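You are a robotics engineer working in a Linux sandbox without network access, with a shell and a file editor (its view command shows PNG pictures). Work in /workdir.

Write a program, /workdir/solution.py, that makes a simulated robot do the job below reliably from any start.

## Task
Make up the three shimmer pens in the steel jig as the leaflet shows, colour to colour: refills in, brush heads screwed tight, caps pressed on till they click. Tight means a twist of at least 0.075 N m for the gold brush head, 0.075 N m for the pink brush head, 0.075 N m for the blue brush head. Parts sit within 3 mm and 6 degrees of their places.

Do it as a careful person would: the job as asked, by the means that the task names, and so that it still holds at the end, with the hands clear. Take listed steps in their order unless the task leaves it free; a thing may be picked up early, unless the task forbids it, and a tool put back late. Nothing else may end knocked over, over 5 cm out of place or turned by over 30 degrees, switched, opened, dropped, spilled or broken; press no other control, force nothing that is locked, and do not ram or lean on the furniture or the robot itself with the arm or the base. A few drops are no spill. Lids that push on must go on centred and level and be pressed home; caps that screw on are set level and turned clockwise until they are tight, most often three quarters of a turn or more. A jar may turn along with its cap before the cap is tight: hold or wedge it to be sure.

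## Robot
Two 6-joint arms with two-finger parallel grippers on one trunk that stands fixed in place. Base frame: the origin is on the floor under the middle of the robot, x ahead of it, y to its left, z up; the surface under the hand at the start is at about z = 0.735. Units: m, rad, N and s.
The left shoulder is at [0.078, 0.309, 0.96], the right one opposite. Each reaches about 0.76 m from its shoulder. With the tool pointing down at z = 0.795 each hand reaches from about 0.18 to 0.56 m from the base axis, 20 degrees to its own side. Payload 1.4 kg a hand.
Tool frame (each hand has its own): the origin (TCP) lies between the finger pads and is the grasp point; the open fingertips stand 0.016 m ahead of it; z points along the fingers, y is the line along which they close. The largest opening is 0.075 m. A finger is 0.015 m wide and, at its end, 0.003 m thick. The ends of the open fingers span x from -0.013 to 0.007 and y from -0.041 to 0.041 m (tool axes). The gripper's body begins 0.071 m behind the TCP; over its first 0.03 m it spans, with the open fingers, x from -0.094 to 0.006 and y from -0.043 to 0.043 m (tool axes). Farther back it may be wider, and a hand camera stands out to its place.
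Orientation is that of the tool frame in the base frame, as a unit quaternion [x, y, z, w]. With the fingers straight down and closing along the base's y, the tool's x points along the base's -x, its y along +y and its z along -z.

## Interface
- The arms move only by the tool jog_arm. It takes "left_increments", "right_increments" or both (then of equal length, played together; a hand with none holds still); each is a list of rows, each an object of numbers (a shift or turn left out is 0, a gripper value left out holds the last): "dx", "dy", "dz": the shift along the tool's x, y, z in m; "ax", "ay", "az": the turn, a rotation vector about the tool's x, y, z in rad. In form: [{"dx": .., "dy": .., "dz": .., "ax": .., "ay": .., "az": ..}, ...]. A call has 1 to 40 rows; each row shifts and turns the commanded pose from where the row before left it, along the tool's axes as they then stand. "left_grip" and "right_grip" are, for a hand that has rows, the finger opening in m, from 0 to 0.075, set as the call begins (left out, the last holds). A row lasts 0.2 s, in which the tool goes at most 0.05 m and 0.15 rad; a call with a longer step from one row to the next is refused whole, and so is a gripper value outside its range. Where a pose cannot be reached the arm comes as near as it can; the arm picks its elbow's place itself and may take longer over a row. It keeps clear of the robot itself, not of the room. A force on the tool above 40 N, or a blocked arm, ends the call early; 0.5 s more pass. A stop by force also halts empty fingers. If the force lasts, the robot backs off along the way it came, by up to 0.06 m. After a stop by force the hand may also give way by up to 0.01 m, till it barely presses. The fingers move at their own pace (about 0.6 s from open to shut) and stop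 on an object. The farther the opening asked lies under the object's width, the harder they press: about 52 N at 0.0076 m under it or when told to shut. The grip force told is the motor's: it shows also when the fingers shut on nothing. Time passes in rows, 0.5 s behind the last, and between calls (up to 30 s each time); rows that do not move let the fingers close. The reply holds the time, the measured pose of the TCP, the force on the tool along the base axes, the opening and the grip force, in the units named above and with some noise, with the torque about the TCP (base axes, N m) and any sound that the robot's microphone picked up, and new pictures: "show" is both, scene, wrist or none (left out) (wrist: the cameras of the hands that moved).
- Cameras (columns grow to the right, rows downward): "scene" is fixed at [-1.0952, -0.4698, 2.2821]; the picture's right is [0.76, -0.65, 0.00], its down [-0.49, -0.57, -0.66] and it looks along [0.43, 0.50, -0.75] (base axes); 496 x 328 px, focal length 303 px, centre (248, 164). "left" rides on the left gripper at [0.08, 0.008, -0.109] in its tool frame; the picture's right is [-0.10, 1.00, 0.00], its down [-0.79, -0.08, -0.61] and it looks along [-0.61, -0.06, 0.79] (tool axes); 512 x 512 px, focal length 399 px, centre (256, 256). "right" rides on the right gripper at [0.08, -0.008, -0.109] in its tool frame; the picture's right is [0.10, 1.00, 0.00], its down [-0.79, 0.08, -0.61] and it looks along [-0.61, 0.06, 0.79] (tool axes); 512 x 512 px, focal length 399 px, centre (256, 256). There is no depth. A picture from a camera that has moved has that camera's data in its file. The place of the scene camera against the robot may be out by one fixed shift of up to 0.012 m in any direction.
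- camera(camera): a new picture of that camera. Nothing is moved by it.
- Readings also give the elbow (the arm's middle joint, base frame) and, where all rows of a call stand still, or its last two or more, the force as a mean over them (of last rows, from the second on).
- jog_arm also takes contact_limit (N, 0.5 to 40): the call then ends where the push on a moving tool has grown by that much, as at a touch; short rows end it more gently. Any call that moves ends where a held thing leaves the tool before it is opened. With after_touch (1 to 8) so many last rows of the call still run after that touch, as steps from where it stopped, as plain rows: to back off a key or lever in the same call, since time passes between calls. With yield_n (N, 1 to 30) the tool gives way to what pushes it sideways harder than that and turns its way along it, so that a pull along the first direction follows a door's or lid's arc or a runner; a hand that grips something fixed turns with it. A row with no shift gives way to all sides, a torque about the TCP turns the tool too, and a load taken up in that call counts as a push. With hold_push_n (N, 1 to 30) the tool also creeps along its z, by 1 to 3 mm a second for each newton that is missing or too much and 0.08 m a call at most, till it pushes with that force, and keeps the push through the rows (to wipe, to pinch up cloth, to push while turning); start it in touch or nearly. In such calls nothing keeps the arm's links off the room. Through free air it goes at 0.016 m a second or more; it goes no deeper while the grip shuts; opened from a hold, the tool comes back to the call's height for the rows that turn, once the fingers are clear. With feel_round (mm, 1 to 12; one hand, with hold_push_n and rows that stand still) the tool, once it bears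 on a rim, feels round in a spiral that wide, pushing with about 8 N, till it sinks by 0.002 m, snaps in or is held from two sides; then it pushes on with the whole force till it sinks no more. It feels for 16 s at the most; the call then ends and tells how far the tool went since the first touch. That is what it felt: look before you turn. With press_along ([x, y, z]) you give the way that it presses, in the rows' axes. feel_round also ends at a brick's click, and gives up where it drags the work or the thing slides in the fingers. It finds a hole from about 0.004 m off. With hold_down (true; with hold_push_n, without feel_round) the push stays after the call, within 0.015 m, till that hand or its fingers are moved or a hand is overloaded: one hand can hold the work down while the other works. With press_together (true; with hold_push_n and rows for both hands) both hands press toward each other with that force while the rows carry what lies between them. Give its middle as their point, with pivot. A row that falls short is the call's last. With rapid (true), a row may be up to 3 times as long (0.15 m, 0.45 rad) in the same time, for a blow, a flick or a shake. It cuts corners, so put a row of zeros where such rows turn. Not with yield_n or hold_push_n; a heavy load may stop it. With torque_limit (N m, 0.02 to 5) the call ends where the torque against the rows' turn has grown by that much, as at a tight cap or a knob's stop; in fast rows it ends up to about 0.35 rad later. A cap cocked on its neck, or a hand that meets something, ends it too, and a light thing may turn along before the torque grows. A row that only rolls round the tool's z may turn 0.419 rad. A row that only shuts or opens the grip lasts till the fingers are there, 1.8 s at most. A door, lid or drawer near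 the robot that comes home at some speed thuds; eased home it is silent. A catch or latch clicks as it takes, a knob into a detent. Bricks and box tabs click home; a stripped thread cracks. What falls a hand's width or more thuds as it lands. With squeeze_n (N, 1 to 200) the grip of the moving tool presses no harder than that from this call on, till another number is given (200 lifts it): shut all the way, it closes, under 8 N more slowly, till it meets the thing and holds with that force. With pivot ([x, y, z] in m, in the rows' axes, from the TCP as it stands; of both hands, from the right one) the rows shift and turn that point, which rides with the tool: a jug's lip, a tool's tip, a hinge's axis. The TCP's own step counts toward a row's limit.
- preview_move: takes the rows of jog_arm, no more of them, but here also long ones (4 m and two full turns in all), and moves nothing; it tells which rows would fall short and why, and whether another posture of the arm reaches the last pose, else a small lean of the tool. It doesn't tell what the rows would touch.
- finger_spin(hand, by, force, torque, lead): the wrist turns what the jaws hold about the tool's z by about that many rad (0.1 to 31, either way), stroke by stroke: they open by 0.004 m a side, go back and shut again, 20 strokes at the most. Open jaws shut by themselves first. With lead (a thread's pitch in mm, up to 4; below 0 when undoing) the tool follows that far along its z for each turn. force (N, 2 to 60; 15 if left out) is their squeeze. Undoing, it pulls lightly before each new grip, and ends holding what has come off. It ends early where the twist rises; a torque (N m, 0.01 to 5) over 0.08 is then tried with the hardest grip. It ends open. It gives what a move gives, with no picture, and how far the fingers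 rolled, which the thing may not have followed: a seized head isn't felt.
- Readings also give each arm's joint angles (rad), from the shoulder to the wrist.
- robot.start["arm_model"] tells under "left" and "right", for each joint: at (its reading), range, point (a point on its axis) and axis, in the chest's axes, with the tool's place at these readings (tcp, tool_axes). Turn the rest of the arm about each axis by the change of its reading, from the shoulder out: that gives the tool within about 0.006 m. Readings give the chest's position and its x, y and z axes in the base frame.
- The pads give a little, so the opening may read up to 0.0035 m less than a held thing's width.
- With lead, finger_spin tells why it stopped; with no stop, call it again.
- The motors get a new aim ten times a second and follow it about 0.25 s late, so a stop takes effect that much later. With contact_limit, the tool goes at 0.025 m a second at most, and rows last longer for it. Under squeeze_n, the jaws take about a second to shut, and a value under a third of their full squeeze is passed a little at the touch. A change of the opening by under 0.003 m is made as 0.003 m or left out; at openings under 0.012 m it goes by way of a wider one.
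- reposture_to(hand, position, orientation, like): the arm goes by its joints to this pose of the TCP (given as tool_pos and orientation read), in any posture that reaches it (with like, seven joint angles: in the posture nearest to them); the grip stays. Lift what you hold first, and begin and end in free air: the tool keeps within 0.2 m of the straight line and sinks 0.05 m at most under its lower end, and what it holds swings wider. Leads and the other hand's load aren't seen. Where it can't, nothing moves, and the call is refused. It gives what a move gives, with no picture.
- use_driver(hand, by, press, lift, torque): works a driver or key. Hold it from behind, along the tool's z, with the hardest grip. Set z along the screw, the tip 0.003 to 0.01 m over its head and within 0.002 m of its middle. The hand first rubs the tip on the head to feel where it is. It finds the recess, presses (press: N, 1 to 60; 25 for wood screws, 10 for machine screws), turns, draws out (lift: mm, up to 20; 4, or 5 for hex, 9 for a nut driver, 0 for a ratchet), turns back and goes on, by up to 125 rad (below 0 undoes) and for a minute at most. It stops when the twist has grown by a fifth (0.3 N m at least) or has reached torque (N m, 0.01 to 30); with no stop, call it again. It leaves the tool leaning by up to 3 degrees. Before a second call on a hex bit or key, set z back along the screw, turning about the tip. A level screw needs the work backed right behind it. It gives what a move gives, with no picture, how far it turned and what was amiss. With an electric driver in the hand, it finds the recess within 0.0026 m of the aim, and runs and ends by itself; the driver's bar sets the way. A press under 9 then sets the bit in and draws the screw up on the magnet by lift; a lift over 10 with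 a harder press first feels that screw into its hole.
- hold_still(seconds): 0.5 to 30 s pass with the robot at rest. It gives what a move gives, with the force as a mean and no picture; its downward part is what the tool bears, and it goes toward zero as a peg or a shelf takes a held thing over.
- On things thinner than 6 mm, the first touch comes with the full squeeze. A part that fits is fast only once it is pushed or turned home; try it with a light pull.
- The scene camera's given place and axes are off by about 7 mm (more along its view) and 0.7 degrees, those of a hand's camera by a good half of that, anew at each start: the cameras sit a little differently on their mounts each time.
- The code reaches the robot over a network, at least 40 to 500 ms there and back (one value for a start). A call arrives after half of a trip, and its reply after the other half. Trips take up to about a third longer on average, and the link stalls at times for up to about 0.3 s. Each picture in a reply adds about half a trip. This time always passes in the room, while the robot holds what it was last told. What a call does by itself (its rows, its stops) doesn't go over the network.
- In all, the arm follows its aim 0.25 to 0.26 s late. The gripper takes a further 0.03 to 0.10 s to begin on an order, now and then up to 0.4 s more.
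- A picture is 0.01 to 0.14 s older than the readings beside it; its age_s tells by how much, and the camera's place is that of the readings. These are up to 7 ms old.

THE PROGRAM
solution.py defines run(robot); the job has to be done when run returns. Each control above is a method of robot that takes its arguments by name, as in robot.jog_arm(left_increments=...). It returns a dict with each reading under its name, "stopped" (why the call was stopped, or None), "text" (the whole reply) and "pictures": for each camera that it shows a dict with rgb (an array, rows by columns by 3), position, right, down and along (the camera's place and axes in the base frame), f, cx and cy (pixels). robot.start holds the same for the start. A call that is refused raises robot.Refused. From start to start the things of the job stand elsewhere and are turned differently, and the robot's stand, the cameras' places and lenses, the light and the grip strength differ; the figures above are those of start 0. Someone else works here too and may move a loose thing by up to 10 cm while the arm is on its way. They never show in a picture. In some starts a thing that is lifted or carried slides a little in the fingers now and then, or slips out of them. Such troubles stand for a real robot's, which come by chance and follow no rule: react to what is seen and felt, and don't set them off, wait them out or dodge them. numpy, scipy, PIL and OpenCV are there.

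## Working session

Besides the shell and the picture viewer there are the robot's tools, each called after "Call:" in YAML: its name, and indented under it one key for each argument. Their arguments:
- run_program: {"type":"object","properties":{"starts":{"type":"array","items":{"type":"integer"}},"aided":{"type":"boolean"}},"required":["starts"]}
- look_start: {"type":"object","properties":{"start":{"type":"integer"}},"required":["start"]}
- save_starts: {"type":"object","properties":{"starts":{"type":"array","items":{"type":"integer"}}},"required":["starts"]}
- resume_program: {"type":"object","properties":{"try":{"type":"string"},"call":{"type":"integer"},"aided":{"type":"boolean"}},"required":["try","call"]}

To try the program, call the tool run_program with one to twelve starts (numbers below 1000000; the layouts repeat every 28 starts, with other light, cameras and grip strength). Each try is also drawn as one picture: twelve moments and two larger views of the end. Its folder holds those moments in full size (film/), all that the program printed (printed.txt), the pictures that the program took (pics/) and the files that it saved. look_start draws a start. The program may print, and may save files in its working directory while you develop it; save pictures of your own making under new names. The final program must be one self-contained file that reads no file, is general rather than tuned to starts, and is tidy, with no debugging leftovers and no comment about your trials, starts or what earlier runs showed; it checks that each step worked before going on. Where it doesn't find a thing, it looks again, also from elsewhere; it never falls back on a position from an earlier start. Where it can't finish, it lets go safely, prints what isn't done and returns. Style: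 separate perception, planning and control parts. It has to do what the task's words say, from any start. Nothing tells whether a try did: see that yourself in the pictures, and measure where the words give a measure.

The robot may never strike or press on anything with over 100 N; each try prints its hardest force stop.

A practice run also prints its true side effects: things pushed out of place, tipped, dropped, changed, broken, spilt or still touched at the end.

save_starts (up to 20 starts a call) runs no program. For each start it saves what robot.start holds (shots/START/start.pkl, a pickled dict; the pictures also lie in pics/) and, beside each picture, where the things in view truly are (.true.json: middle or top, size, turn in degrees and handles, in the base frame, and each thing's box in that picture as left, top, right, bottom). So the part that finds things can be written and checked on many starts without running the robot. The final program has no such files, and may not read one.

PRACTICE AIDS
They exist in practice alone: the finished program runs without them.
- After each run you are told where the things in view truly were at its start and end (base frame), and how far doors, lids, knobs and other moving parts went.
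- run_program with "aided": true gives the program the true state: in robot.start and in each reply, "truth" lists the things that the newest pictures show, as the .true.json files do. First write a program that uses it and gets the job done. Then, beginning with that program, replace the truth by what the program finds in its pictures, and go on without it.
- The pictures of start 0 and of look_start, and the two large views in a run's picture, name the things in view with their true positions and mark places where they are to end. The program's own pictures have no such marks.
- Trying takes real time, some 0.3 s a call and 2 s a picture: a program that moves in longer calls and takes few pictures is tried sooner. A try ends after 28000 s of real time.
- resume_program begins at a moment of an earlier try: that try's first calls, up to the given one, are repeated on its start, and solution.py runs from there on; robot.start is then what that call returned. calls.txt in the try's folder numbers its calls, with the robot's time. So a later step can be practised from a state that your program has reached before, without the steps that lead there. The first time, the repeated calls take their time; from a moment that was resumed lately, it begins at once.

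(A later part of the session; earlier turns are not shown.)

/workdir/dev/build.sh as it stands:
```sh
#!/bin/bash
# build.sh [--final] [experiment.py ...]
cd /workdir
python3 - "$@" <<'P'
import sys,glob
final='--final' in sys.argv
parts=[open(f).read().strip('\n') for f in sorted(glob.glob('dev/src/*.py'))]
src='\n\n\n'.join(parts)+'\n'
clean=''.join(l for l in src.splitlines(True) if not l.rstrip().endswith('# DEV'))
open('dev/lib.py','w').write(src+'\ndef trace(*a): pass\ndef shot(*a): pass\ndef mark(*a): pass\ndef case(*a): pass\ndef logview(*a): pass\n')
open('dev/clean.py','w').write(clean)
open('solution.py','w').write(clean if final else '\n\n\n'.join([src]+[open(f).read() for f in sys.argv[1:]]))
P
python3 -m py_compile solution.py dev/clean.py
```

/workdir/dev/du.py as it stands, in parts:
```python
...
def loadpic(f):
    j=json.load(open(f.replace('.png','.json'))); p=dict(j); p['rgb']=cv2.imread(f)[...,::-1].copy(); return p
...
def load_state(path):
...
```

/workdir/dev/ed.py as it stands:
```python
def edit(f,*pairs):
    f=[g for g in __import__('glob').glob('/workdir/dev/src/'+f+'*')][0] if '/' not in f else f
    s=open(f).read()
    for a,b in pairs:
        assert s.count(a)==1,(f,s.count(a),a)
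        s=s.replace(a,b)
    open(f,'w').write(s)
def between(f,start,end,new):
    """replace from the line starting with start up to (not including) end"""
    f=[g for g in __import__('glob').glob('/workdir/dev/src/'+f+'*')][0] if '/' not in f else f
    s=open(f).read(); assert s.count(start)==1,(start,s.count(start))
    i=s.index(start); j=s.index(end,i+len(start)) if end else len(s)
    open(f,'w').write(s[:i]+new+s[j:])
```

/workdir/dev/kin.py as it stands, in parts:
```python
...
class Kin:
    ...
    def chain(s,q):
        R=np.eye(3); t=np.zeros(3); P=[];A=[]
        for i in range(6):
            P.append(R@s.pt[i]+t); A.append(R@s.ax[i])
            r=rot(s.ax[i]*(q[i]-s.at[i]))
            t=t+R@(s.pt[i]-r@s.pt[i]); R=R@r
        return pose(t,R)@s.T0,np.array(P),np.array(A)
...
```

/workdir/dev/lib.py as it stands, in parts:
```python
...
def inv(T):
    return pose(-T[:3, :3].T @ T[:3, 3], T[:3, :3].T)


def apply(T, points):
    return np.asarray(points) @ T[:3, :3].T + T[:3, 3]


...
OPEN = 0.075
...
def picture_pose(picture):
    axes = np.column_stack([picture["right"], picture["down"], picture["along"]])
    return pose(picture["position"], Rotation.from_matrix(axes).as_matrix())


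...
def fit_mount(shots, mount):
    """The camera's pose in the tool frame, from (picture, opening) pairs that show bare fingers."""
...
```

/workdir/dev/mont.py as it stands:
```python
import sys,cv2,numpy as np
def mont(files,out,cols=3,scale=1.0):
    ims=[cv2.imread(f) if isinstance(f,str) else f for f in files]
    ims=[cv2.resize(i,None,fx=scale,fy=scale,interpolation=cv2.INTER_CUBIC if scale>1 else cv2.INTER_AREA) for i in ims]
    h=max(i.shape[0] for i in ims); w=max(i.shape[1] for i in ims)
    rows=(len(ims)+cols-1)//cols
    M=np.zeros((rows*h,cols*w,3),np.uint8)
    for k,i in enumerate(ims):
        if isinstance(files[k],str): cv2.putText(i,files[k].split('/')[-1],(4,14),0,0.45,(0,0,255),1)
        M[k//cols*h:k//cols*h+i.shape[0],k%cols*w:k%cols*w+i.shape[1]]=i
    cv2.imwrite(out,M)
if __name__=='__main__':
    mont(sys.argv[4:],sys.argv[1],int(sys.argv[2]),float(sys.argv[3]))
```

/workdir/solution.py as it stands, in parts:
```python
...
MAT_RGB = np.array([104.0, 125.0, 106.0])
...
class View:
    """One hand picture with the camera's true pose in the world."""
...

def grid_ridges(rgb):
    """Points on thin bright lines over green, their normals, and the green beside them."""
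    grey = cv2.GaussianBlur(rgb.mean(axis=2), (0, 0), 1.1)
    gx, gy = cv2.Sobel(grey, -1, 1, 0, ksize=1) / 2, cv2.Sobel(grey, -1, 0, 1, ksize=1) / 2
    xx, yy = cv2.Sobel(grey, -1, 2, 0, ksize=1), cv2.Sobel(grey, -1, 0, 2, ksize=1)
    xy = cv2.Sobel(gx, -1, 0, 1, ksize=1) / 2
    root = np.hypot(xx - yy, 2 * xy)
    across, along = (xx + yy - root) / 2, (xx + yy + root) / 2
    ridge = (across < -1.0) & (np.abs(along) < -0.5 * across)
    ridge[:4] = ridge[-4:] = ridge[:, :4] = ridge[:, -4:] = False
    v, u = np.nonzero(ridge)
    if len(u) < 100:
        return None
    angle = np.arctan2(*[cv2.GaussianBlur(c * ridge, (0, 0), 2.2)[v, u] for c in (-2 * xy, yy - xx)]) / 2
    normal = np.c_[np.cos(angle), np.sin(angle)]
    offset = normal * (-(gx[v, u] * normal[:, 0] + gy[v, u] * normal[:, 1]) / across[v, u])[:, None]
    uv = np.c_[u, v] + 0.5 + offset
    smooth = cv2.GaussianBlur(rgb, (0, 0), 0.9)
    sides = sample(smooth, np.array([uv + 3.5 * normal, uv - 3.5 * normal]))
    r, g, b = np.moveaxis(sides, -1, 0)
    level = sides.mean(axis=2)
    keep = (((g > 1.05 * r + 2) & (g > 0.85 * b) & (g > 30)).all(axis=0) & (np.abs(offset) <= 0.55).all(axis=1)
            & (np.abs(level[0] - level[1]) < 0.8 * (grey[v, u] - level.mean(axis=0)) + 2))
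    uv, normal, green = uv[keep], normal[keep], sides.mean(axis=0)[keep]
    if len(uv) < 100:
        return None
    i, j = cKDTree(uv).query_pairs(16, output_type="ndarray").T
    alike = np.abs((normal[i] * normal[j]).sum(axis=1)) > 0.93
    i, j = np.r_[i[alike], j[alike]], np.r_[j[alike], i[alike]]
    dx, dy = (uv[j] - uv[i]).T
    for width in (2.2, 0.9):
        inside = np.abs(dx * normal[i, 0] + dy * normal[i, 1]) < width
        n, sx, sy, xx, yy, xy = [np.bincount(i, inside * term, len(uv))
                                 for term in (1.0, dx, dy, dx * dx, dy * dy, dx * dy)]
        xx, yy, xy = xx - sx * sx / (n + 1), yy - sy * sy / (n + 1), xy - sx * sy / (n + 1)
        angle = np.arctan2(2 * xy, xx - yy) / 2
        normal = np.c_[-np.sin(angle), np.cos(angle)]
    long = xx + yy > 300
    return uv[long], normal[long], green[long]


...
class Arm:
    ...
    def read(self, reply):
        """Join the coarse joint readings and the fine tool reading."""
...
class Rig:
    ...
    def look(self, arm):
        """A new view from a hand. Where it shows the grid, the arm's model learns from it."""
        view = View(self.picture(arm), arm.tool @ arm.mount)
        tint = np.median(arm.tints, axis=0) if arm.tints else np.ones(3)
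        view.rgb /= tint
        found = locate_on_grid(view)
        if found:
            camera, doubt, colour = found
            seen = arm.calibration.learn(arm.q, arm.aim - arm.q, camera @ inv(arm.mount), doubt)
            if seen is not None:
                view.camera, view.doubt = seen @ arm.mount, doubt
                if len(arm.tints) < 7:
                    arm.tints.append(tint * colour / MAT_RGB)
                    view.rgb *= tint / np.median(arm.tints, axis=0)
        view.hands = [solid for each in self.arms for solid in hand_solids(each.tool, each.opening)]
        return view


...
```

```bash
cd /workdir; sed -n 316,414p dev/src/04*; cat dev/du.py; ls runs/046_start125/pics
```

```text
        for view, own, (bold, size) in zip(views, np.eye(len(views)), state[6:].reshape(-1, 2)):
            points, normals, paints = map(np.concatenate, zip(*[(points, normals, np.full(len(points), paint))
                                                                for points, normals, paint in marks(view, where)]))
            asked += len(points)
            if not len(points):
                continue
            uv = view.project(points)
            swell = np.c_[np.ones(len(uv)), (normals * (uv - view.project(pivot + state[:3]))).sum(axis=1)]
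            local = (points - view.eye) @ view.camera[:3, :3]
            pull = np.c_[normals, -(normals * local[:, :2]).sum(axis=1) / local[:, 2]]
            pull = (pull * view.focal / local[:, 2:]) @ view.camera[:3, :3].T
            effect = np.c_[pull, np.cross(points - pivot - state[:3], pull), np.kron(own, swell)]
            leeway = np.hypot(1.5, 2.5 * np.sqrt((effect @ spread * effect).sum(axis=1)))
            swollen = uv + normals * (swell @ (bold, size))[:, None]
            gap, found = find_edges(view, swollen, normals, paints, reach, leeway)
            rows.append(effect[found])
            gaps.append(gap[found])
        if sum(map(len, gaps)) < 8:
            return Fit(start, 0, asked)
        rows, gaps, step = np.vstack(rows), np.concatenate(gaps), np.zeros(len(state))
        for scale in (reach, reach / 2, max(reach / 4, 0.5), max(reach / 6, 0.5)):
            weighted = rows.T * (1 + ((gaps - rows @ step) / scale) ** 2) ** -2 / 0.8 ** 2
            step = np.linalg.solve(weighted @ rows + prior, weighted @ gaps - prior @ state)
        state = state + step
        where = shifted(turned(start, state[3:6], pivot), state[:3])
    return Fit(where, int((np.abs(gaps - rows @ step) < 1.0).sum()), asked)


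def fit_part(part, views, spread, blockers=(), reaches=FROM_NEAR, pivot=None):
    """Fit a part's outline in some views; blockers are the solids that may hide it."""
    def marks(view, where):
        hiding = ([(piece, where, -0.0001) for piece in part.kind.pieces] + [(*solid, 0.0005) for solid in blockers]
                  + [(*solid, 0.0) for solid in view.hands])
        for piece in part.kind.pieces:
            yield *outline(view, piece, where, hiding), part.colour if piece.paint == "body" else piece.paint
    return fit_pose(marks, views, part.pose, spread, part.middle if pivot is None else pivot, reaches, 0.012)


def fit_mount(shots, mount):
    """The camera's pose in the tool frame, from (picture, opening) pairs that show bare fingers."""
    openings = {View(picture, mount): opening for picture, opening in shots}

    def marks(view, where):
        for sign in (-1, 1):
            for edge in apply(where, (FINGER_EDGES + openings[view] / 2 * Y) * (1, sign, 1)):
                margin = 0.12 * (edge[1] - edge[0])
                points, normals = along_segments(view, edge[:1] + margin, edge[1:] - margin, 2.0)
                seen = view.within(view.project(points), 12)
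                yield points[seen], -sign * normals[seen], "black"
    fit = fit_pose(marks, list(openings), np.eye(4), [0.004] * 3 + [0.006] * 3, mount[:3, 3], (24, 14, 8, 4, 2.5, 2))
    return inv(fit.pose) @ mount, fit.support


# ---- the jig and the mat ----

PLAN_CORNER, PLAN_STEP, PLAN_SHAPE = np.array([0.2, -0.7]), 0.002, (290, 700)


def plan_map(views, paint, z):
    """A paint's likeness over a level plane as the views show it, and how many show each place."""
    cells = np.moveaxis(np.indices(PLAN_SHAPE), 0, -1)
    points = np.dstack([PLAN_CORNER + PLAN_STEP * cells, np.full(PLAN_SHAPE, z)])
    total, seen = np.zeros(PLAN_SHAPE, np.float32), np.zeros(PLAN_SHAPE, np.float32)
    for view in views:
        uv = view.project(points)
        shown = sample(view.open_map(), uv)
        total += shown * sample(view.paint_map(paint), uv)
        seen += shown
    return total / np.maximum(seen, 1), seen


def peaks(field, least):
    """The places of a plan map's tops."""
    field = cv2.GaussianBlur(field, (0, 0), 3)
    cells = np.argwhere((field >= cv2.dilate(field, np.ones((11, 11)))) & (field > least))
    return PLAN_CORNER + PLAN_STEP * cells[np.argsort(-field[tuple(cells.T)])[:12]]


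def fit_jig(jig, views, spread, blockers=(), reaches=(9, 5, 2.5, 2)):
    """Fit the rims of the jig's colour tags and the near rims of its sockets."""
    def marks(view, where):
        hiding = [(*solid, 0.001) for solid in list(blockers) + view.hands]
        for colour, y in jig.sockets.items():
            tag, rim = apply(where, TAG_CORNERS + y * Y), apply(where, SOCKET_CORNERS + y * Y)
            after = np.roll(rim, -1, axis=0)
            near = unit(rim + after - 2 * rim.mean(axis=0)) @ unit(view.eye - rim[0]) > 0.2
            for starts, ends, paint in ((tag[:-1], tag[1:], colour), (rim[near], after[near], "dark")):
                points, normals = along_segments(view, starts, ends, 2.5)
                seen = unhidden(view, points, hiding)
                yield points[seen], normals[seen], paint
    return fit_pose(marks, views, jig.pose, spread, jig.pose[:3, 3], reaches)


def find_jig(views, blockers=()):
    """The jig, known by its three tags in a row with a socket beside each; or None."""
    top = MAT_Z + JIG_HEIGHT
    tags = [peaks(plan_map(views, colour, top)[0], 0.3) for colour in COLOURS]
    best = None
    for places in itertools.product(*tags):
from lib import *
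import json,glob,pickle,sys
np.set_printoptions(precision=2,suppress=True,linewidth=170)
def loadpic(f):
    j=json.load(open(f.replace('.png','.json'))); p=dict(j); p['rgb']=cv2.imread(f)[...,::-1].copy(); return p
STARTS=(1,3,6,10,13,16,19,22,25,27)
def survey(s):
    d=pickle.load(open(f'/workdir/runs/019_start{s}/log.pkl','rb')); out={'left':[],'right':[]}
    for side in out:
        V=[v for v in d['views'] if 'rgb' in v and v['side']==side]
        col=np.median([v['colour'] for v in V if v['on_grid']],axis=0)
        for v in V:
            w=View(dict(rgb=v['rgb'],f=v['f'],cx=v['c'][0],cy=v['c'][1]),v['camera'].copy()); w.doubt=0.0002 if v['on_grid'] else np.inf
            w.rgb*=MAT_RGB/col; w.hands=hand_solids(v['tool'],v['opening']); out[side].append(w)
    return out,d['truth']
def to_true(views,shift):
    for v in views:
        v.camera=shifted(v.camera,shift); v.hands=[(p,shifted(w,shift)) for p,w in v.hands]
def draw(view,solids=(),pts=None,col=(255,255,255),im=None,scale=1):
    if im is None: im=cv2.resize(np.clip(view.rgb[...,::-1],0,255).astype('u1'),None,fx=scale,fy=scale,interpolation=cv2.INTER_CUBIC)
    for p,w in solids:
        P=apply(w,p.points)
        if ((P-view.eye)@view.camera[:3,2]).min()>0.01: cv2.polylines(im,[cv2.convexHull(((view.project(P)*scale-0.5)*8).astype('i4'))],True,col,1,cv2.LINE_AA,3)
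    if pts is not None:
        for u in view.project(pts)*scale: cv2.circle(im,(int(u[0]),int(u[1])),1,col,-1)
    return im
NAMES={'barrel':'pen barrel','refill':'shimmer refill','brush head':'brush head','cap':'pen cap'}
def true_survey(s):
    V,tr=survey(s); off=pickle.load(open('/workdir/dev/off.pkl','rb'))
    for side in V: to_true(V[side],-off[s,side])
    return V,tr
def true_part(tr,kind,colour,flip=1):
    t=tr[f'{colour} {NAMES[kind.name]}']; tilt=t['tilt']*DEG
    axis=Z*np.cos(tilt)+flip*heading((t['yaw']-90)*DEG)*np.sin(tilt)
    return Part(kind,colour,axis_pose(np.array(t['centre'])-axis*kind.length/2,axis))
def old_racks(feet):
    return [r for k,near in ((BARREL,True),(REFILL,False)) for r in racks_under([Part(k,'gold',pose(f)) for f in feet if (f[0]<np.mean([g[0] for g in feet]))==near])]
def load_state(path):
    import lib,types
    m=types.ModuleType('<run_path>'); m.__dict__.update(lib.__dict__); sys.modules['<run_path>']=m
    K={k.name:k for k in (BARREL,REFILL,HEAD,CAP)}; K.update({'pen'+k.name:f.pen for k,f in FITTINGS.items()})
    class U(pickle.Unpickler):
        def persistent_load(s,p): return K[p[1]] if p[0]=='kind' else None
    job=U(open(path,'rb')).load()[0]
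    if hasattr(job.bench,'stands'): job.bench.racks=old_racks([w[:3,3] for _,w in job.bench.stands])
    return job

def load_view(run,call,job,opening=OPEN):
    """rebuild a view from a saved picture with a checkpoint's calibration"""
    f=picfile(run,call); side=f.split('_')[-1][:-4]
    arm=job.rig.left if side=='left' else job.rig.right
    p=loadpic(f); nominal=inv(arm.chain.rest_tool)@picture_pose(loadpic(f'{run}/pics/000_{side}.png'))
    q=arm.chain.inverse(picture_pose(p)@inv(nominal)); tool=arm.calibration.tool(q)
    v=View(p,tool@arm.mount); v.rgb/=np.median(arm.tints,axis=0); g=locate_on_grid(v)
    if g and g[1]<0.001: v.camera=g[0]; v.doubt=g[1]
    v.hands=hand_solids(v.camera@inv(arm.mount),opening); v.side=side
    return v

@functools.cache
def _picmap(run):
    calls=[int(l.split()[0]) for l in open(run+'/calls.txt') if l.split()[-1]=='camera']
    files=sorted((f for f in glob.glob(run+'/pics/*.png') if not f.split('/')[-1].startswith('000_')),key=lambda f:int(f.split('/')[-1].split('_')[0]))
    return dict(zip(calls[len(calls)-len(files):],files))
def picfile(run,call): return _picmap(run)[call]

KINDS={k.name:k for k in (BARREL,REFILL,HEAD,CAP)}; KINDS.update({'pen'+k.name:f.pen for k,f in FITTINGS.items()})
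def cases(run,tags=None):
    f=open(run+'/cases.pkl','rb'); out=[]
    while True:
        try: c=pickle.load(f)
        except Exception: return out
        c['run']=run
        if tags is None or c['tag'] in tags: out.append(c)
def unpack(c):
    """views, part, bench"""
    pt=lambda t: t and Part(KINDS[t[0]],t[1],t[2].copy())
    views=[]
    for m in c['views']:
        v=View(loadpic(picfile(c['run'],m['call'])),m['camera'].copy()); v.rgb/=m['tint']; v.doubt=m['doubt']; v.side=m['side']; v.meta=m
        sh=(m['camera']-m['camera0'])[:3,3]; v.hands=[s for t,o in m['hands'] for s in hand_solids(shifted(t,sh),o)]; views.append(v)
    b=Bench(None); b.mat=Mat(*c['mat']); b.jig=Jig(c['jig'][0].copy(),c['jig'][1]); b.racks=old_racks([w[:3,3] for w in c['stands']]) if 'stands' in c else [(Piece(p),np.eye(4)) for p in c['racks']]
    b.parts={(p.kind,p.colour):p for p in map(pt,c['parts'])}; b.pens={p.colour:p for p in map(pt,c['pens'])}; b.joined={(KINDS[k],h) for k,h in c['joined']}
    part=pt(c['part'])
    if c['tag']=='take': part=b.parts[part.kind,part.colour]
    return views,part,b
000_left.json
000_left.png
000_right.json
000_right.png
000_scene.json
000_scene.png
006_left.json
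006_left.png
009_left.json
009_left.png
013_left.json
013_left.png
018_left.json
018_left.png
023_left.json
023_left.png
028_left.json
028_left.png
033_left.json
033_left.png
038_left.json
038_left.png
043_left.json
043_left.png
047_left.json
047_left.png
052_left.json
052_left.png
062_right.json
062_right.png
064_right.json
064_right.png
069_right.json
069_right.png
073_right.json
073_right.png
078_right.json
078_right.png
083_right.json
083_right.png
088_right.json
088_right.png
092_right.json
092_right.png
097_right.json
097_right.png
102_right.json
102_right.png
```

```bash
cd /workdir/dev; python3 mont.py /tmp/m.png 4 0.6 ../runs/046_start125/pics/{000_right,062_right,069_right,073_right,078_right,083_right,009_left,013_left}.png; python3 - <<'E'
import glob
print(len(glob.glob('/workdir/runs/*_start*/pics/000_left.png')))
E
ls ../shots | head -50; df -h /workdir | tail -1
```

```text
160
0
1
10
11
12
13
14
15
16
17
18
19
2
20
21
22
23
24
25
26
27
3
4
5
6
7
8
9
/dev/vda        252G   16G   66G  20% /
```

View /tmp/m.png

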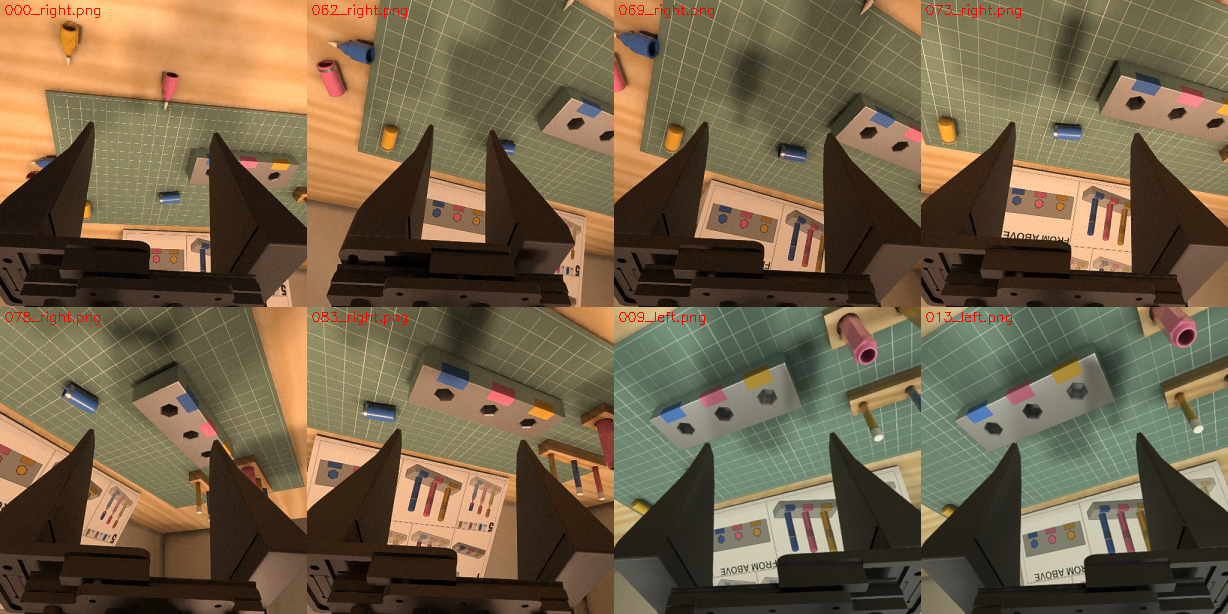

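```bash
cd /workdir/dev; cat > /tmp/ed1.py <<'E'
from ed import *
edit('04',
('''def grid_ridges(rgb):
    """Points on thin bright lines over green, their normals, and the green beside them."""
''','''def bright_ridges(rgb):
    """Points on thin bright lines over even ground, their normals, and the colours on both sides."""
'''),
('''    v, u = np.nonzero(ridge)
    if len(u) < 100:
        return None
''','''    v, u = np.nonzero(ridge)
    if len(u) < 100:
        return np.zeros((0, 2)), np.zeros((0, 2)), np.zeros((2, 0, 3))
'''),
('''    r, g, b = np.moveaxis(sides, -1, 0)
    level = sides.mean(axis=2)
    keep = (((g > 1.05 * r + 2) & (g > 0.85 * b) & (g > 30)).all(axis=0) & (np.abs(offset) <= 0.55).all(axis=1)
            & (np.abs(level[0] - level[1]) < 0.8 * (grey[v, u] - level.mean(axis=0)) + 2))
    uv, normal, green = uv[keep], normal[keep], sides.mean(axis=0)[keep]
''','''    level = sides.mean(axis=2)
    keep = ((np.abs(offset) <= 0.55).all(axis=1)
            & (np.abs(level[0] - level[1]) < 0.8 * (grey[v, u] - level.mean(axis=0)) + 2))
    return uv[keep], normal[keep], sides[:, keep]


def guess_tint(rgb):
    """A camera's colour cast, if most of the thin bright lines in its picture are the mat's."""
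    sides = bright_ridges(rgb.astype(np.float32))[2].reshape(-1, 3)
    return np.maximum(np.median(sides, axis=0), 10) / MAT_RGB if len(sides) else np.ones(3)


def grid_ridges(rgb):
    """Points on long thin bright lines over green, their normals, and the green beside them."""
    uv, normal, sides = bright_ridges(rgb)
    r, g, b = np.moveaxis(sides, -1, 0)
    keep = ((g > 1.05 * r + 2) & (g > 0.85 * b) & (g > 30)).all(axis=0)
    uv, normal, green = uv[keep], normal[keep], sides.mean(axis=0)[keep]
'''))
edit('07',('if arm.tints else np.ones(3)','if arm.tints else guess_tint(view.rgb)'))
E
PYTHONPATH=. python3 /tmp/ed1.py; cd ..; dev/build.sh --final; cp dev/bak/final_046.py solution.py; cd dev
cat > t72.py <<'E'
from du import *
R=[]
for f in sorted(glob.glob('/workdir/runs/0[34]*_start*/state_survey.pkl')):
    run=f.rsplit('/',1)[0]
    try: j=load_state(f)
    except Exception: continue
    for a in j.rig.arms:
        T=np.median(a.tints,axis=0)
        fs=sorted(glob.glob(run+f'/pics/*_{a.side}.png'),key=lambda f:int(f.split('/')[-1].split('_')[0]))[1:7]
        for i,g in enumerate(fs):
            t=guess_tint(loadpic(g)['rgb'])/T
            R.append((t[1],t[0]/t[1],t[2]/t[1],i,g))
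A=np.array([r[:3] for r in R]); print(len(A))
for k in range(3): print(np.percentile(A[:,k],[0,1,5,50,95,99,100]))
for r in sorted(R,key=lambda r:-abs(r[1]-1))[:8]: print(r)
for r in sorted(R,key=lambda r:-abs(r[0]-1))[:8]: print(r)
for g in sorted(glob.glob('/workdir/runs/046_start125/pics/*_right.png')):
    rgb=loadpic(g)['rgb'].astype('f4'); t=guess_tint(rgb); r=grid_ridges((rgb/t).astype('f4')); print(g[-13:],t,None if r is None else (len(r[0]),np.median(r[2],axis=0)))
E
OMP_NUM_THREADS=1 python3 t72.py
```

```text
1356
[0.79 0.83 0.88 0.99 1.12 1.16 1.23]
[0.99 1.   1.   1.02 1.05 1.08 1.12]
[0.92 0.95 0.97 0.99 1.   1.01 1.01]
(np.float64(0.8087745757560039), np.float64(1.117491441796525), np.float64(0.975444972821541), 5, '/workdir/runs/044_start106/pics/081_right.png')
(np.float64(0.9796946805490642), np.float64(1.1082542333895309), np.float64(0.9601960355480119), 5, '/workdir/runs/032_start14/pics/027_left.png')
(np.float64(0.8879051043933487), np.float64(1.1076766979592547), np.float64(0.9723187350834516), 5, '/workdir/runs/041_start86/pics/028_left.png')
(np.float64(0.9954879513343476), np.float64(1.1058424586106252), np.float64(1.001878980466936), 5, '/workdir/runs/033_start52/pics/028_left.png')
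(np.float64(0.9727622452061374), np.float64(1.0924369061138193), np.float64(0.985656877451996), 5, '/workdir/runs/041_start83/pics/083_right.png')
(np.float64(0.9878715478665535), np.float64(1.0923050398984413), np.float64(0.9468226666856913), 5, '/workdir/runs/045_start123/pics/028_left.png')
(np.float64(0.9097511524177486), np.float64(1.0917101946555017), np.float64(0.9663302922582697), 5, '/workdir/runs/033_start29/pics/080_right.png')
(np.float64(0.9983733428322292), np.float64(1.089606830265774), np.float64(0.9903696118839128), 5, '/workdir/runs/044_start101/pics/083_right.png')
(np.float64(1.2276117763936165), np.float64(1.0214083880503106), np.float64(1.000409317536189), 4, '/workdir/runs/045_start115/pics/076_right.png')
(np.float64(1.223157312806597), np.float64(1.0199414874122592), np.float64(0.9669557135956932), 5, '/workdir/runs/037_start7/pics/080_right.png')
(np.float64(1.2197081360882174), np.float64(1.0254797264353646), np.float64(0.9666250121527855), 5, '/workdir/runs/031_start7/pics/080_right.png')
(np.float64(1.2193171802066665), np.float64(1.0198813348328064), np.float64(0.9863859244388773), 4, '/workdir/runs/033_start42/pics/076_right.png')
(np.float64(0.7850902123342053), np.float64(1.0391359188729978), np.float64(0.9859672287238694), 1, '/workdir/runs/038_start77/pics/009_left.png')
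(np.float64(1.212034647288731), np.float64(1.0063856281217152), np.float64(0.987883577394758), 5, '/workdir/runs/045_start114/pics/028_left.png')
(np.float64(0.7935280885861277), np.float64(1.0370053130255825), np.float64(0.9928067028981644), 3, '/workdir/runs/032_start12/pics/017_left.png')
(np.float64(0.798001198958839), np.float64(1.0804639200230093), np.float64(0.9854164326409162), 3, '/workdir/runs/031_start12/pics/017_left.png')
000_right.png [1.28 1.02 0.84] (4059, array([105.69, 128.06, 110.66], dtype=float32))
062_right.png [1.09 0.86 0.72] (7253, array([104.96, 127.92, 109.  ], dtype=float32))
064_right.png [1.15 0.9  0.76] (6859, array([108.42, 133.3 , 112.74], dtype=float32))
069_right.png [0.99 0.78 0.66] (7225, array([108.45, 132.34, 111.68], dtype=float32))
073_right.png [1.18 0.93 0.79] (6541, array([108.3 , 131.17, 111.87], dtype=float32))
078_right.png [1.1  0.85 0.71] (6594, array([111.95, 139.18, 118.95], dtype=float32))
083_right.png [1.09 0.85 0.71] (5534, array([116.7 , 142.99, 122.78], dtype=float32))
088_right.png [1.07 0.83 0.68] (5900, array([107.94, 133.71, 116.17], dtype=float32))
092_right.png [1.02 0.76 0.64] (5016, array([117.8 , 150.43, 129.66], dtype=float32))
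097_right.png [1.11 0.88 0.74] (8721, array([107.19, 129.53, 110.03], dtype=float32))
102_right.png [1.13 0.88 0.75] (7659, array([111.21, 136.19, 115.82], dtype=float32))
```

Call:
save_starts:
  starts: [2000,2001,2002,2003,2004,2005,2006,2007,2008,2009,2010,2011,2012,2013,2014,2015,2016,2017,2018,2019]

```text
shots/2000: start.pkl, pics/000_scene.true.json, pics/000_right.true.json, pics/000_left.true.json
shots/2001: start.pkl, pics/000_scene.true.json, pics/000_right.true.json, pics/000_left.true.json
shots/2002: start.pkl, pics/000_scene.true.json, pics/000_right.true.json, pics/000_left.true.json
shots/2003: start.pkl, pics/000_scene.true.json, pics/000_right.true.json, pics/000_left.true.json
shots/2004: start.pkl, pics/000_scene.true.json, pics/000_right.true.json, pics/000_left.true.json
shots/2005: start.pkl, pics/000_scene.true.json, pics/000_right.true.json, pics/000_left.true.json
shots/2006: start.pkl, pics/000_scene.true.json, pics/000_right.true.json, pics/000_left.true.json
shots/2007: start.pkl, pics/000_scene.true.json, pics/000_right.true.json, pics/000_left.true.json
shots/2008: start.pkl, pics/000_scene.true.json, pics/000_right.true.json, pics/000_left.true.json
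shots/2009: start.pkl, pics/000_scene.true.json, pics/000_right.true.json, pics/000_left.true.json
shots/2010: start.pkl, pics/000_scene.true.json, pics/000_right.true.json, pics/000_left.true.json
shots/2011: start.pkl, pics/000_scene.true.json, pics/000_right.true.json, pics/000_left.true.json
shots/2012: start.pkl, pics/000_scene.true.json, pics/000_right.true.json, pics/000_left.true.json
shots/2013: start.pkl, pics/000_scene.true.json, pics/000_right.true.json, pics/000_left.true.json
shots/2014: start.pkl, pics/000_scene.true.json, pics/000_right.true.json, pics/000_left.true.json
shots/2015: start.pkl, pics/000_scene.true.json, pics/000_right.true.json, pics/000_left.true.json
shots/2016: start.pkl, pics/000_scene.true.json, pics/000_right.true.json, pics/000_left.true.json
shots/2017: start.pkl, pics/000_scene.true.json, pics/000_right.true.json, pics/000_left.true.json
shots/2018: start.pkl, pics/000_scene.true.json, pics/000_right.true.json, pics/000_left.true.json
shots/2019: start.pkl, pics/000_scene.true.json, pics/000_right.true.json, pics/000_left.true.json
```

```bash
cd /workdir/dev; python3 mont.py /tmp/m.png 10 0.28 ../shots/20??/pics/000_{left,right}.png; cat > t73.py <<'E'
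from du import *
for f in sorted(glob.glob('/workdir/shots/2???/pics/000_[lr]*.png')):
    rgb=loadpic(f)['rgb'].astype('f4'); t=guess_tint(rgb); r=grid_ridges((rgb/t).astype('f4'))
    print(f.split('/')[3],f[-9:-4],'%.2f %.2f %.2f'%(t[1],t[0]/t[1],t[2]/t[1]),None if r is None else len(r[0]),end=' | ')
E
OMP_NUM_THREADS=1 python3 t73.py
```

```text
2000 _left 0.68 1.25 0.82 1430 | 2000 right 0.98 1.01 0.96 4132 | 2001 _left 1.01 1.04 0.97 924 | 2001 right 1.10 0.97 1.02 2914 | 2002 _left 0.85 1.02 0.96 4487 | 2002 right 0.85 1.07 0.97 601 | 2003 _left 0.87 0.99 0.95 825 | 2003 right 0.96 1.02 0.99 804 | 2004 _left 0.99 1.09 0.94 700 | 2004 right 1.02 1.02 0.98 736 | 2005 _left 1.01 1.28 0.86 504 | 2005 right 1.18 1.10 0.89 1042 | 2006 _left 0.84 1.00 0.99 711 | 2006 right 0.95 0.99 0.97 893 | 2007 _left 0.89 1.07 1.00 856 | 2007 right 0.97 0.96 1.10 3635 | 2008 _left 1.31 1.07 0.97 947 | 2008 right 0.88 1.12 0.91 1338 | 2009 _left 0.86 1.07 0.96 796 | 2009 right 1.10 1.05 0.99 637 | 2010 _left 0.82 1.33 0.83 1971 | 2010 right 1.08 1.07 0.93 905 | 2011 _left 0.78 1.20 0.82 398 | 2011 right 0.86 1.31 0.84 2736 | 2012 _left 0.74 1.35 0.92 1759 | 2012 right 0.95 0.98 1.03 987 | 2013 _left 0.97 1.00 0.94 943 | 2013 right 1.01 0.99 0.98 3889 | 2014 _left 0.79 1.11 0.86 793 | 2014 right 0.91 1.04 0.96 586 | 2015 _left 0.82 1.28 0.92 2416 | 2015 right 0.98 1.02 1.04 754 | 2016 _left 0.83 1.06 0.95 480 | 2016 right 0.89 1.29 0.99 3121 | 2017 _left 0.82 1.10 0.93 513 | 2017 right 1.04 1.03 0.98 3613 | 2018 _left 1.06 1.01 1.00 647 | 2018 right 1.18 0.99 1.00 4093 | 2019 _left 1.07 1.03 0.96 622 | 2019 right 1.21 1.06 0.95 863 | 
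```

View /tmp/m.png

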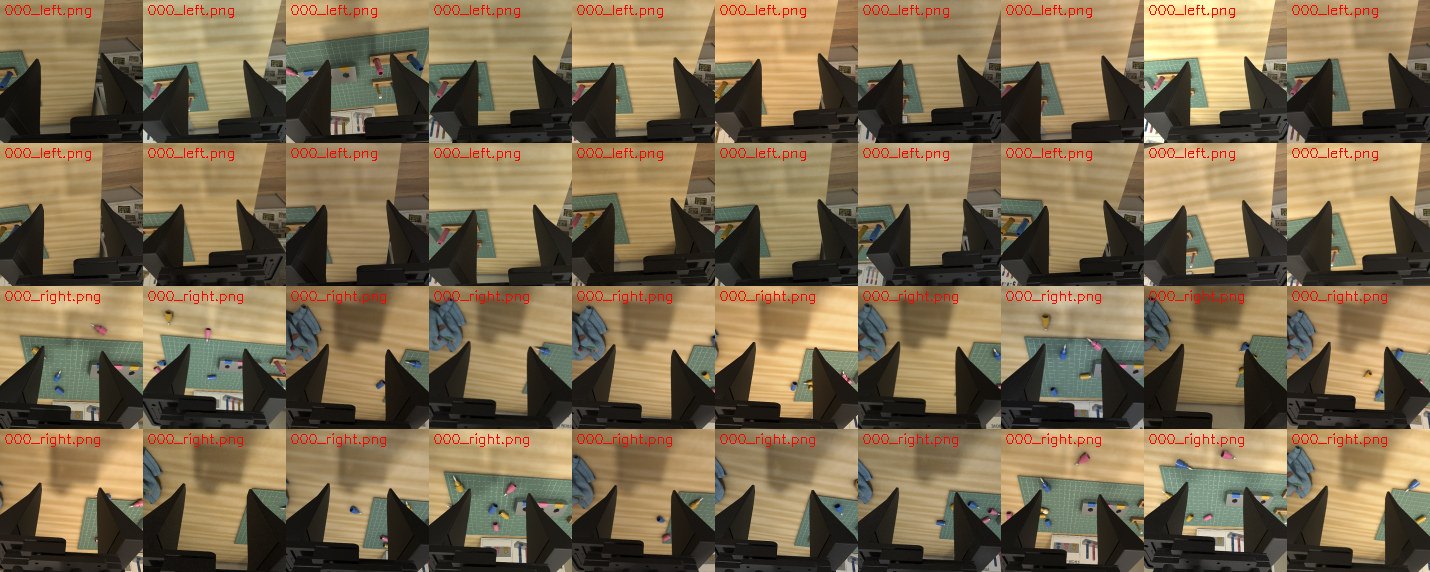

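```bash
cd /workdir/dev; cat > t74.py <<'E'
from du import *
rng=np.random.default_rng(0)
F=sorted(glob.glob('/workdir/runs/04[45]_start*/state_survey.pkl'))
out={}
for f in F:
    run=f.rsplit('/',1)[0]; j=load_state(f)
    for a in j.rig.arms:
        fs=sorted(glob.glob(run+f'/pics/*_{a.side}.png'),key=lambda f:int(f.split('/')[-1].split('_')[0]))
        nominal=inv(a.chain.rest_tool)@picture_pose(loadpic(fs[0]))
        T=np.median(a.tints,axis=0)
        base=None
        for name,gain in (('as is',None),('dark',(.55,.55,.55)),('bright',(1.6,1.6,1.6)),('orange',(1.35,1,.75)),('cold',(.75,1,1.3))):
            for bal in (0,1):
                shots=[]
                for g,o in zip(fs[1:3],(0.035,OPEN)):
                    p=loadpic(g); rgb=p['rgb'].astype('f4')
                    if gain: rgb=np.clip(rgb/T*gain+rng.normal(0,2,rgb.shape),0,255).round().astype('f4')
                    if bal: rgb=rgb/guess_tint(rgb)
                    p['rgb']=rgb; shots.append((p,o))
                m,s=fit_mount(shots,nominal)
                if base is None: base=m
                e=np.linalg.norm(apply(m@inv(base),np.array([0,0,0.01]))-[0,0,0.01])*1e3
                out.setdefault((name,bal),[]).append((s,e))
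for k,v in out.items():
    v=np.array(v); print(k,'support',np.percentile(v[:,0],[0,5,50]),'err mm',np.percentile(v[:,1],[50,95,100]))
E
time OMP_NUM_THREADS=1 python3 t74.py
```

```text
('as is', 0) support [0.71 0.77 0.99] err mm [0. 0. 0.]
('as is', 1) support [0.71 0.77 0.99] err mm [0.   0.01 0.02]
('dark', 0) support [0.72 0.75 0.95] err mm [0.01 0.04 0.07]
('dark', 1) support [0.72 0.77 0.99] err mm [0.01 0.02 0.03]
('bright', 0) support [0.53 0.68 0.84] err mm [0.04 0.11 3.07]
('bright', 1) support [0.7  0.77 1.  ] err mm [0.04 0.11 0.12]
('orange', 0) support [0.71 0.77 0.98] err mm [0.02 0.05 0.07]
('orange', 1) support [0.7  0.77 0.99] err mm [0.01 0.03 0.04]
('cold', 0) support [0.71 0.77 0.99] err mm [0.01 0.01 0.01]
('cold', 1) support [0.71 0.77 1.  ] err mm [0.   0.01 0.02]
real	0m53.638s
user	0m50.794s
sys	0m2.939s
```

```bash
cd /workdir/dev; cat > /tmp/ed2.py <<'E'
from ed import *
edit('04',
('''    openings = {View(picture, mount): opening for picture, opening in shots}
''','''    openings = {View(picture, mount): opening for picture, opening in shots}
    for view in openings:
        view.rgb /= guess_tint(view.rgb)
'''),
('bright_ridges(rgb.astype(np.float32))','bright_ridges(rgb)'))
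E
PYTHONPATH=. python3 /tmp/ed2.py; cd ..; dev/build.sh --final; dev/build.sh dev/x0.py; python3 -c "import ast;ast.parse(open('solution.py').read())"; cp -r dev/src dev/bak/src_047; cat dev/x0.py | head -60
```

```text
import pickle, time, traceback, sys, types
np.set_printoptions(precision=2,suppress=True,linewidth=190)
KINDS={k.name:k for k in (BARREL,REFILL,HEAD,CAP)}; KINDS.update({'pen'+k.name:f.pen for k,f in FITTINGS.items()})
ROBOT=[None]; T0=time.time(); LOGF=open('trace.txt','w',buffering=1)
class Counted:
    def __init__(s,robot,n=0): s._r=robot; s.n=n; s.start=robot.start; s.Refused=robot.Refused; s.truth={}; s.t=0; ROBOT[0]=s
    def __getattr__(s,name):
        f=getattr(s._r,name)
        def g(**k):
            s.n+=1; r=f(**k); s.t=r.get('time_s',s.t)
            if r.get('heard') or r.get('stopped'): trace('!!',name,r.get('heard'),r.get('stopped'))
            odd=[l for l in r.get('text','').split('\n') if l.strip() and not l.startswith(('time_s','left_','right_','chest ','left joints allow','right joints allow','heard','stops so far'))]
            if odd and name!='camera': trace('!!',name,odd)
            if r.get('truth'): s.truth={t['name']:t for t in r['truth']} if isinstance(r['truth'],list) else r['truth']
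            return r
        return g
def trace(*a): print('%4d %4.0f'%(ROBOT[0].n,ROBOT[0].t),*a,file=LOGF)
def _reg():
    m=types.ModuleType(Bench.__module__); m.__dict__.update(globals()); sys.modules[Bench.__module__]=m
class _P(pickle.Pickler):
    def persistent_id(s,o):
        if isinstance(o,Kind): return ('kind',[n for n,k in KINDS.items() if k is o][0])
        if isinstance(o,Counted): return ('robot',)
def mark(job,name):
    _reg(); reply=job.rig.reply; job.rig.reply=None
    _P(open(f'state_{name}.pkl','wb')).dump((job,ROBOT[0].n)); job.rig.reply=reply
    trace('CHECKPOINT',name,'wall %.0f cpu %.0f'%(time.time()-T0,time.process_time()))
def undump(robot,path):
    _reg(); c=Counted(robot)
    class U(pickle.Unpickler):
        def persistent_load(s,p): return KINDS[p[1]] if p[0]=='kind' else c
    job,c.n=U(open(path,'rb')).load(); job.rig.reply=robot.start
    return job
SN=[0]
def shot(view,name,parts=(),centre=None):
    scale=1.0 if centre is None else float(np.clip(np.linalg.norm(view.eye-centre)/0.1,1,3)); size=400
    im=cv2.resize(np.clip(view.rgb[...,::-1],0,255).astype('u1'),None,fx=scale,fy=scale,interpolation=cv2.INTER_CUBIC)
    for part in parts:
        for p,w in part.solids():
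            cv2.polylines(im,[cv2.convexHull(((view.project(apply(w,p.points))*scale-0.5)*8).astype('i4'))],True,(0,0,255),1,cv2.LINE_AA,3)
    im=cv2.resize(im,(size,size)) if centre is None else cv2.getRectSubPix(im,(size,size),tuple(map(float,view.project(np.asarray(centre))*scale)))
    if (view.camera[:3,1]@Z)>0: im=im[::-1,::-1].copy()
    SN[0]+=1; cv2.putText(im,'%s @%d'%(name,ROBOT[0].n),(4,36),0,0.6,(0,255,255),2); cv2.imwrite('snap%04d_%03d.jpg'%(ROBOT[0].n,SN[0]),im)
CASES=open('cases.pkl','wb')
def logview(view,arm):
    view.meta=dict(call=ROBOT[0].n,side=arm.side,tint=np.median(arm.tints,axis=0) if arm.tints else np.ones(3),hands=[(a.tool,a.opening) for a in arm.rig.arms],camera0=view.camera.copy(),q=arm.q.copy(),mount=arm.mount)
def _pt(p): return p and ([n for n,k in KINDS.items() if k is p.kind][0],p.colour,p.pose.copy())
def case(tag,views,part,bench):
    pickle.dump(dict(tag=tag,call=ROBOT[0].n,views=[dict(v.meta,camera=v.camera.copy(),doubt=v.doubt) for v in views],part=_pt(part),parts=[_pt(p) for p in bench.parts.values()],pens=[_pt(p) for p in bench.pens.values()],
        jig=(bench.jig.pose.copy(),bench.jig.sockets),racks=[p.points for p,w in bench.racks],mat=(bench.mat.low,bench.mat.high),joined=[(k.name,c) for k,c in bench.joined]),CASES); CASES.flush()
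_run=run
def run(robot):
    try: _run(Counted(robot))
    except BaseException: trace('CRASH',traceback.format_exc()); raise
    finally: trace('END wall %.0f cpu %.0f'%(time.time()-T0,time.process_time()))
```

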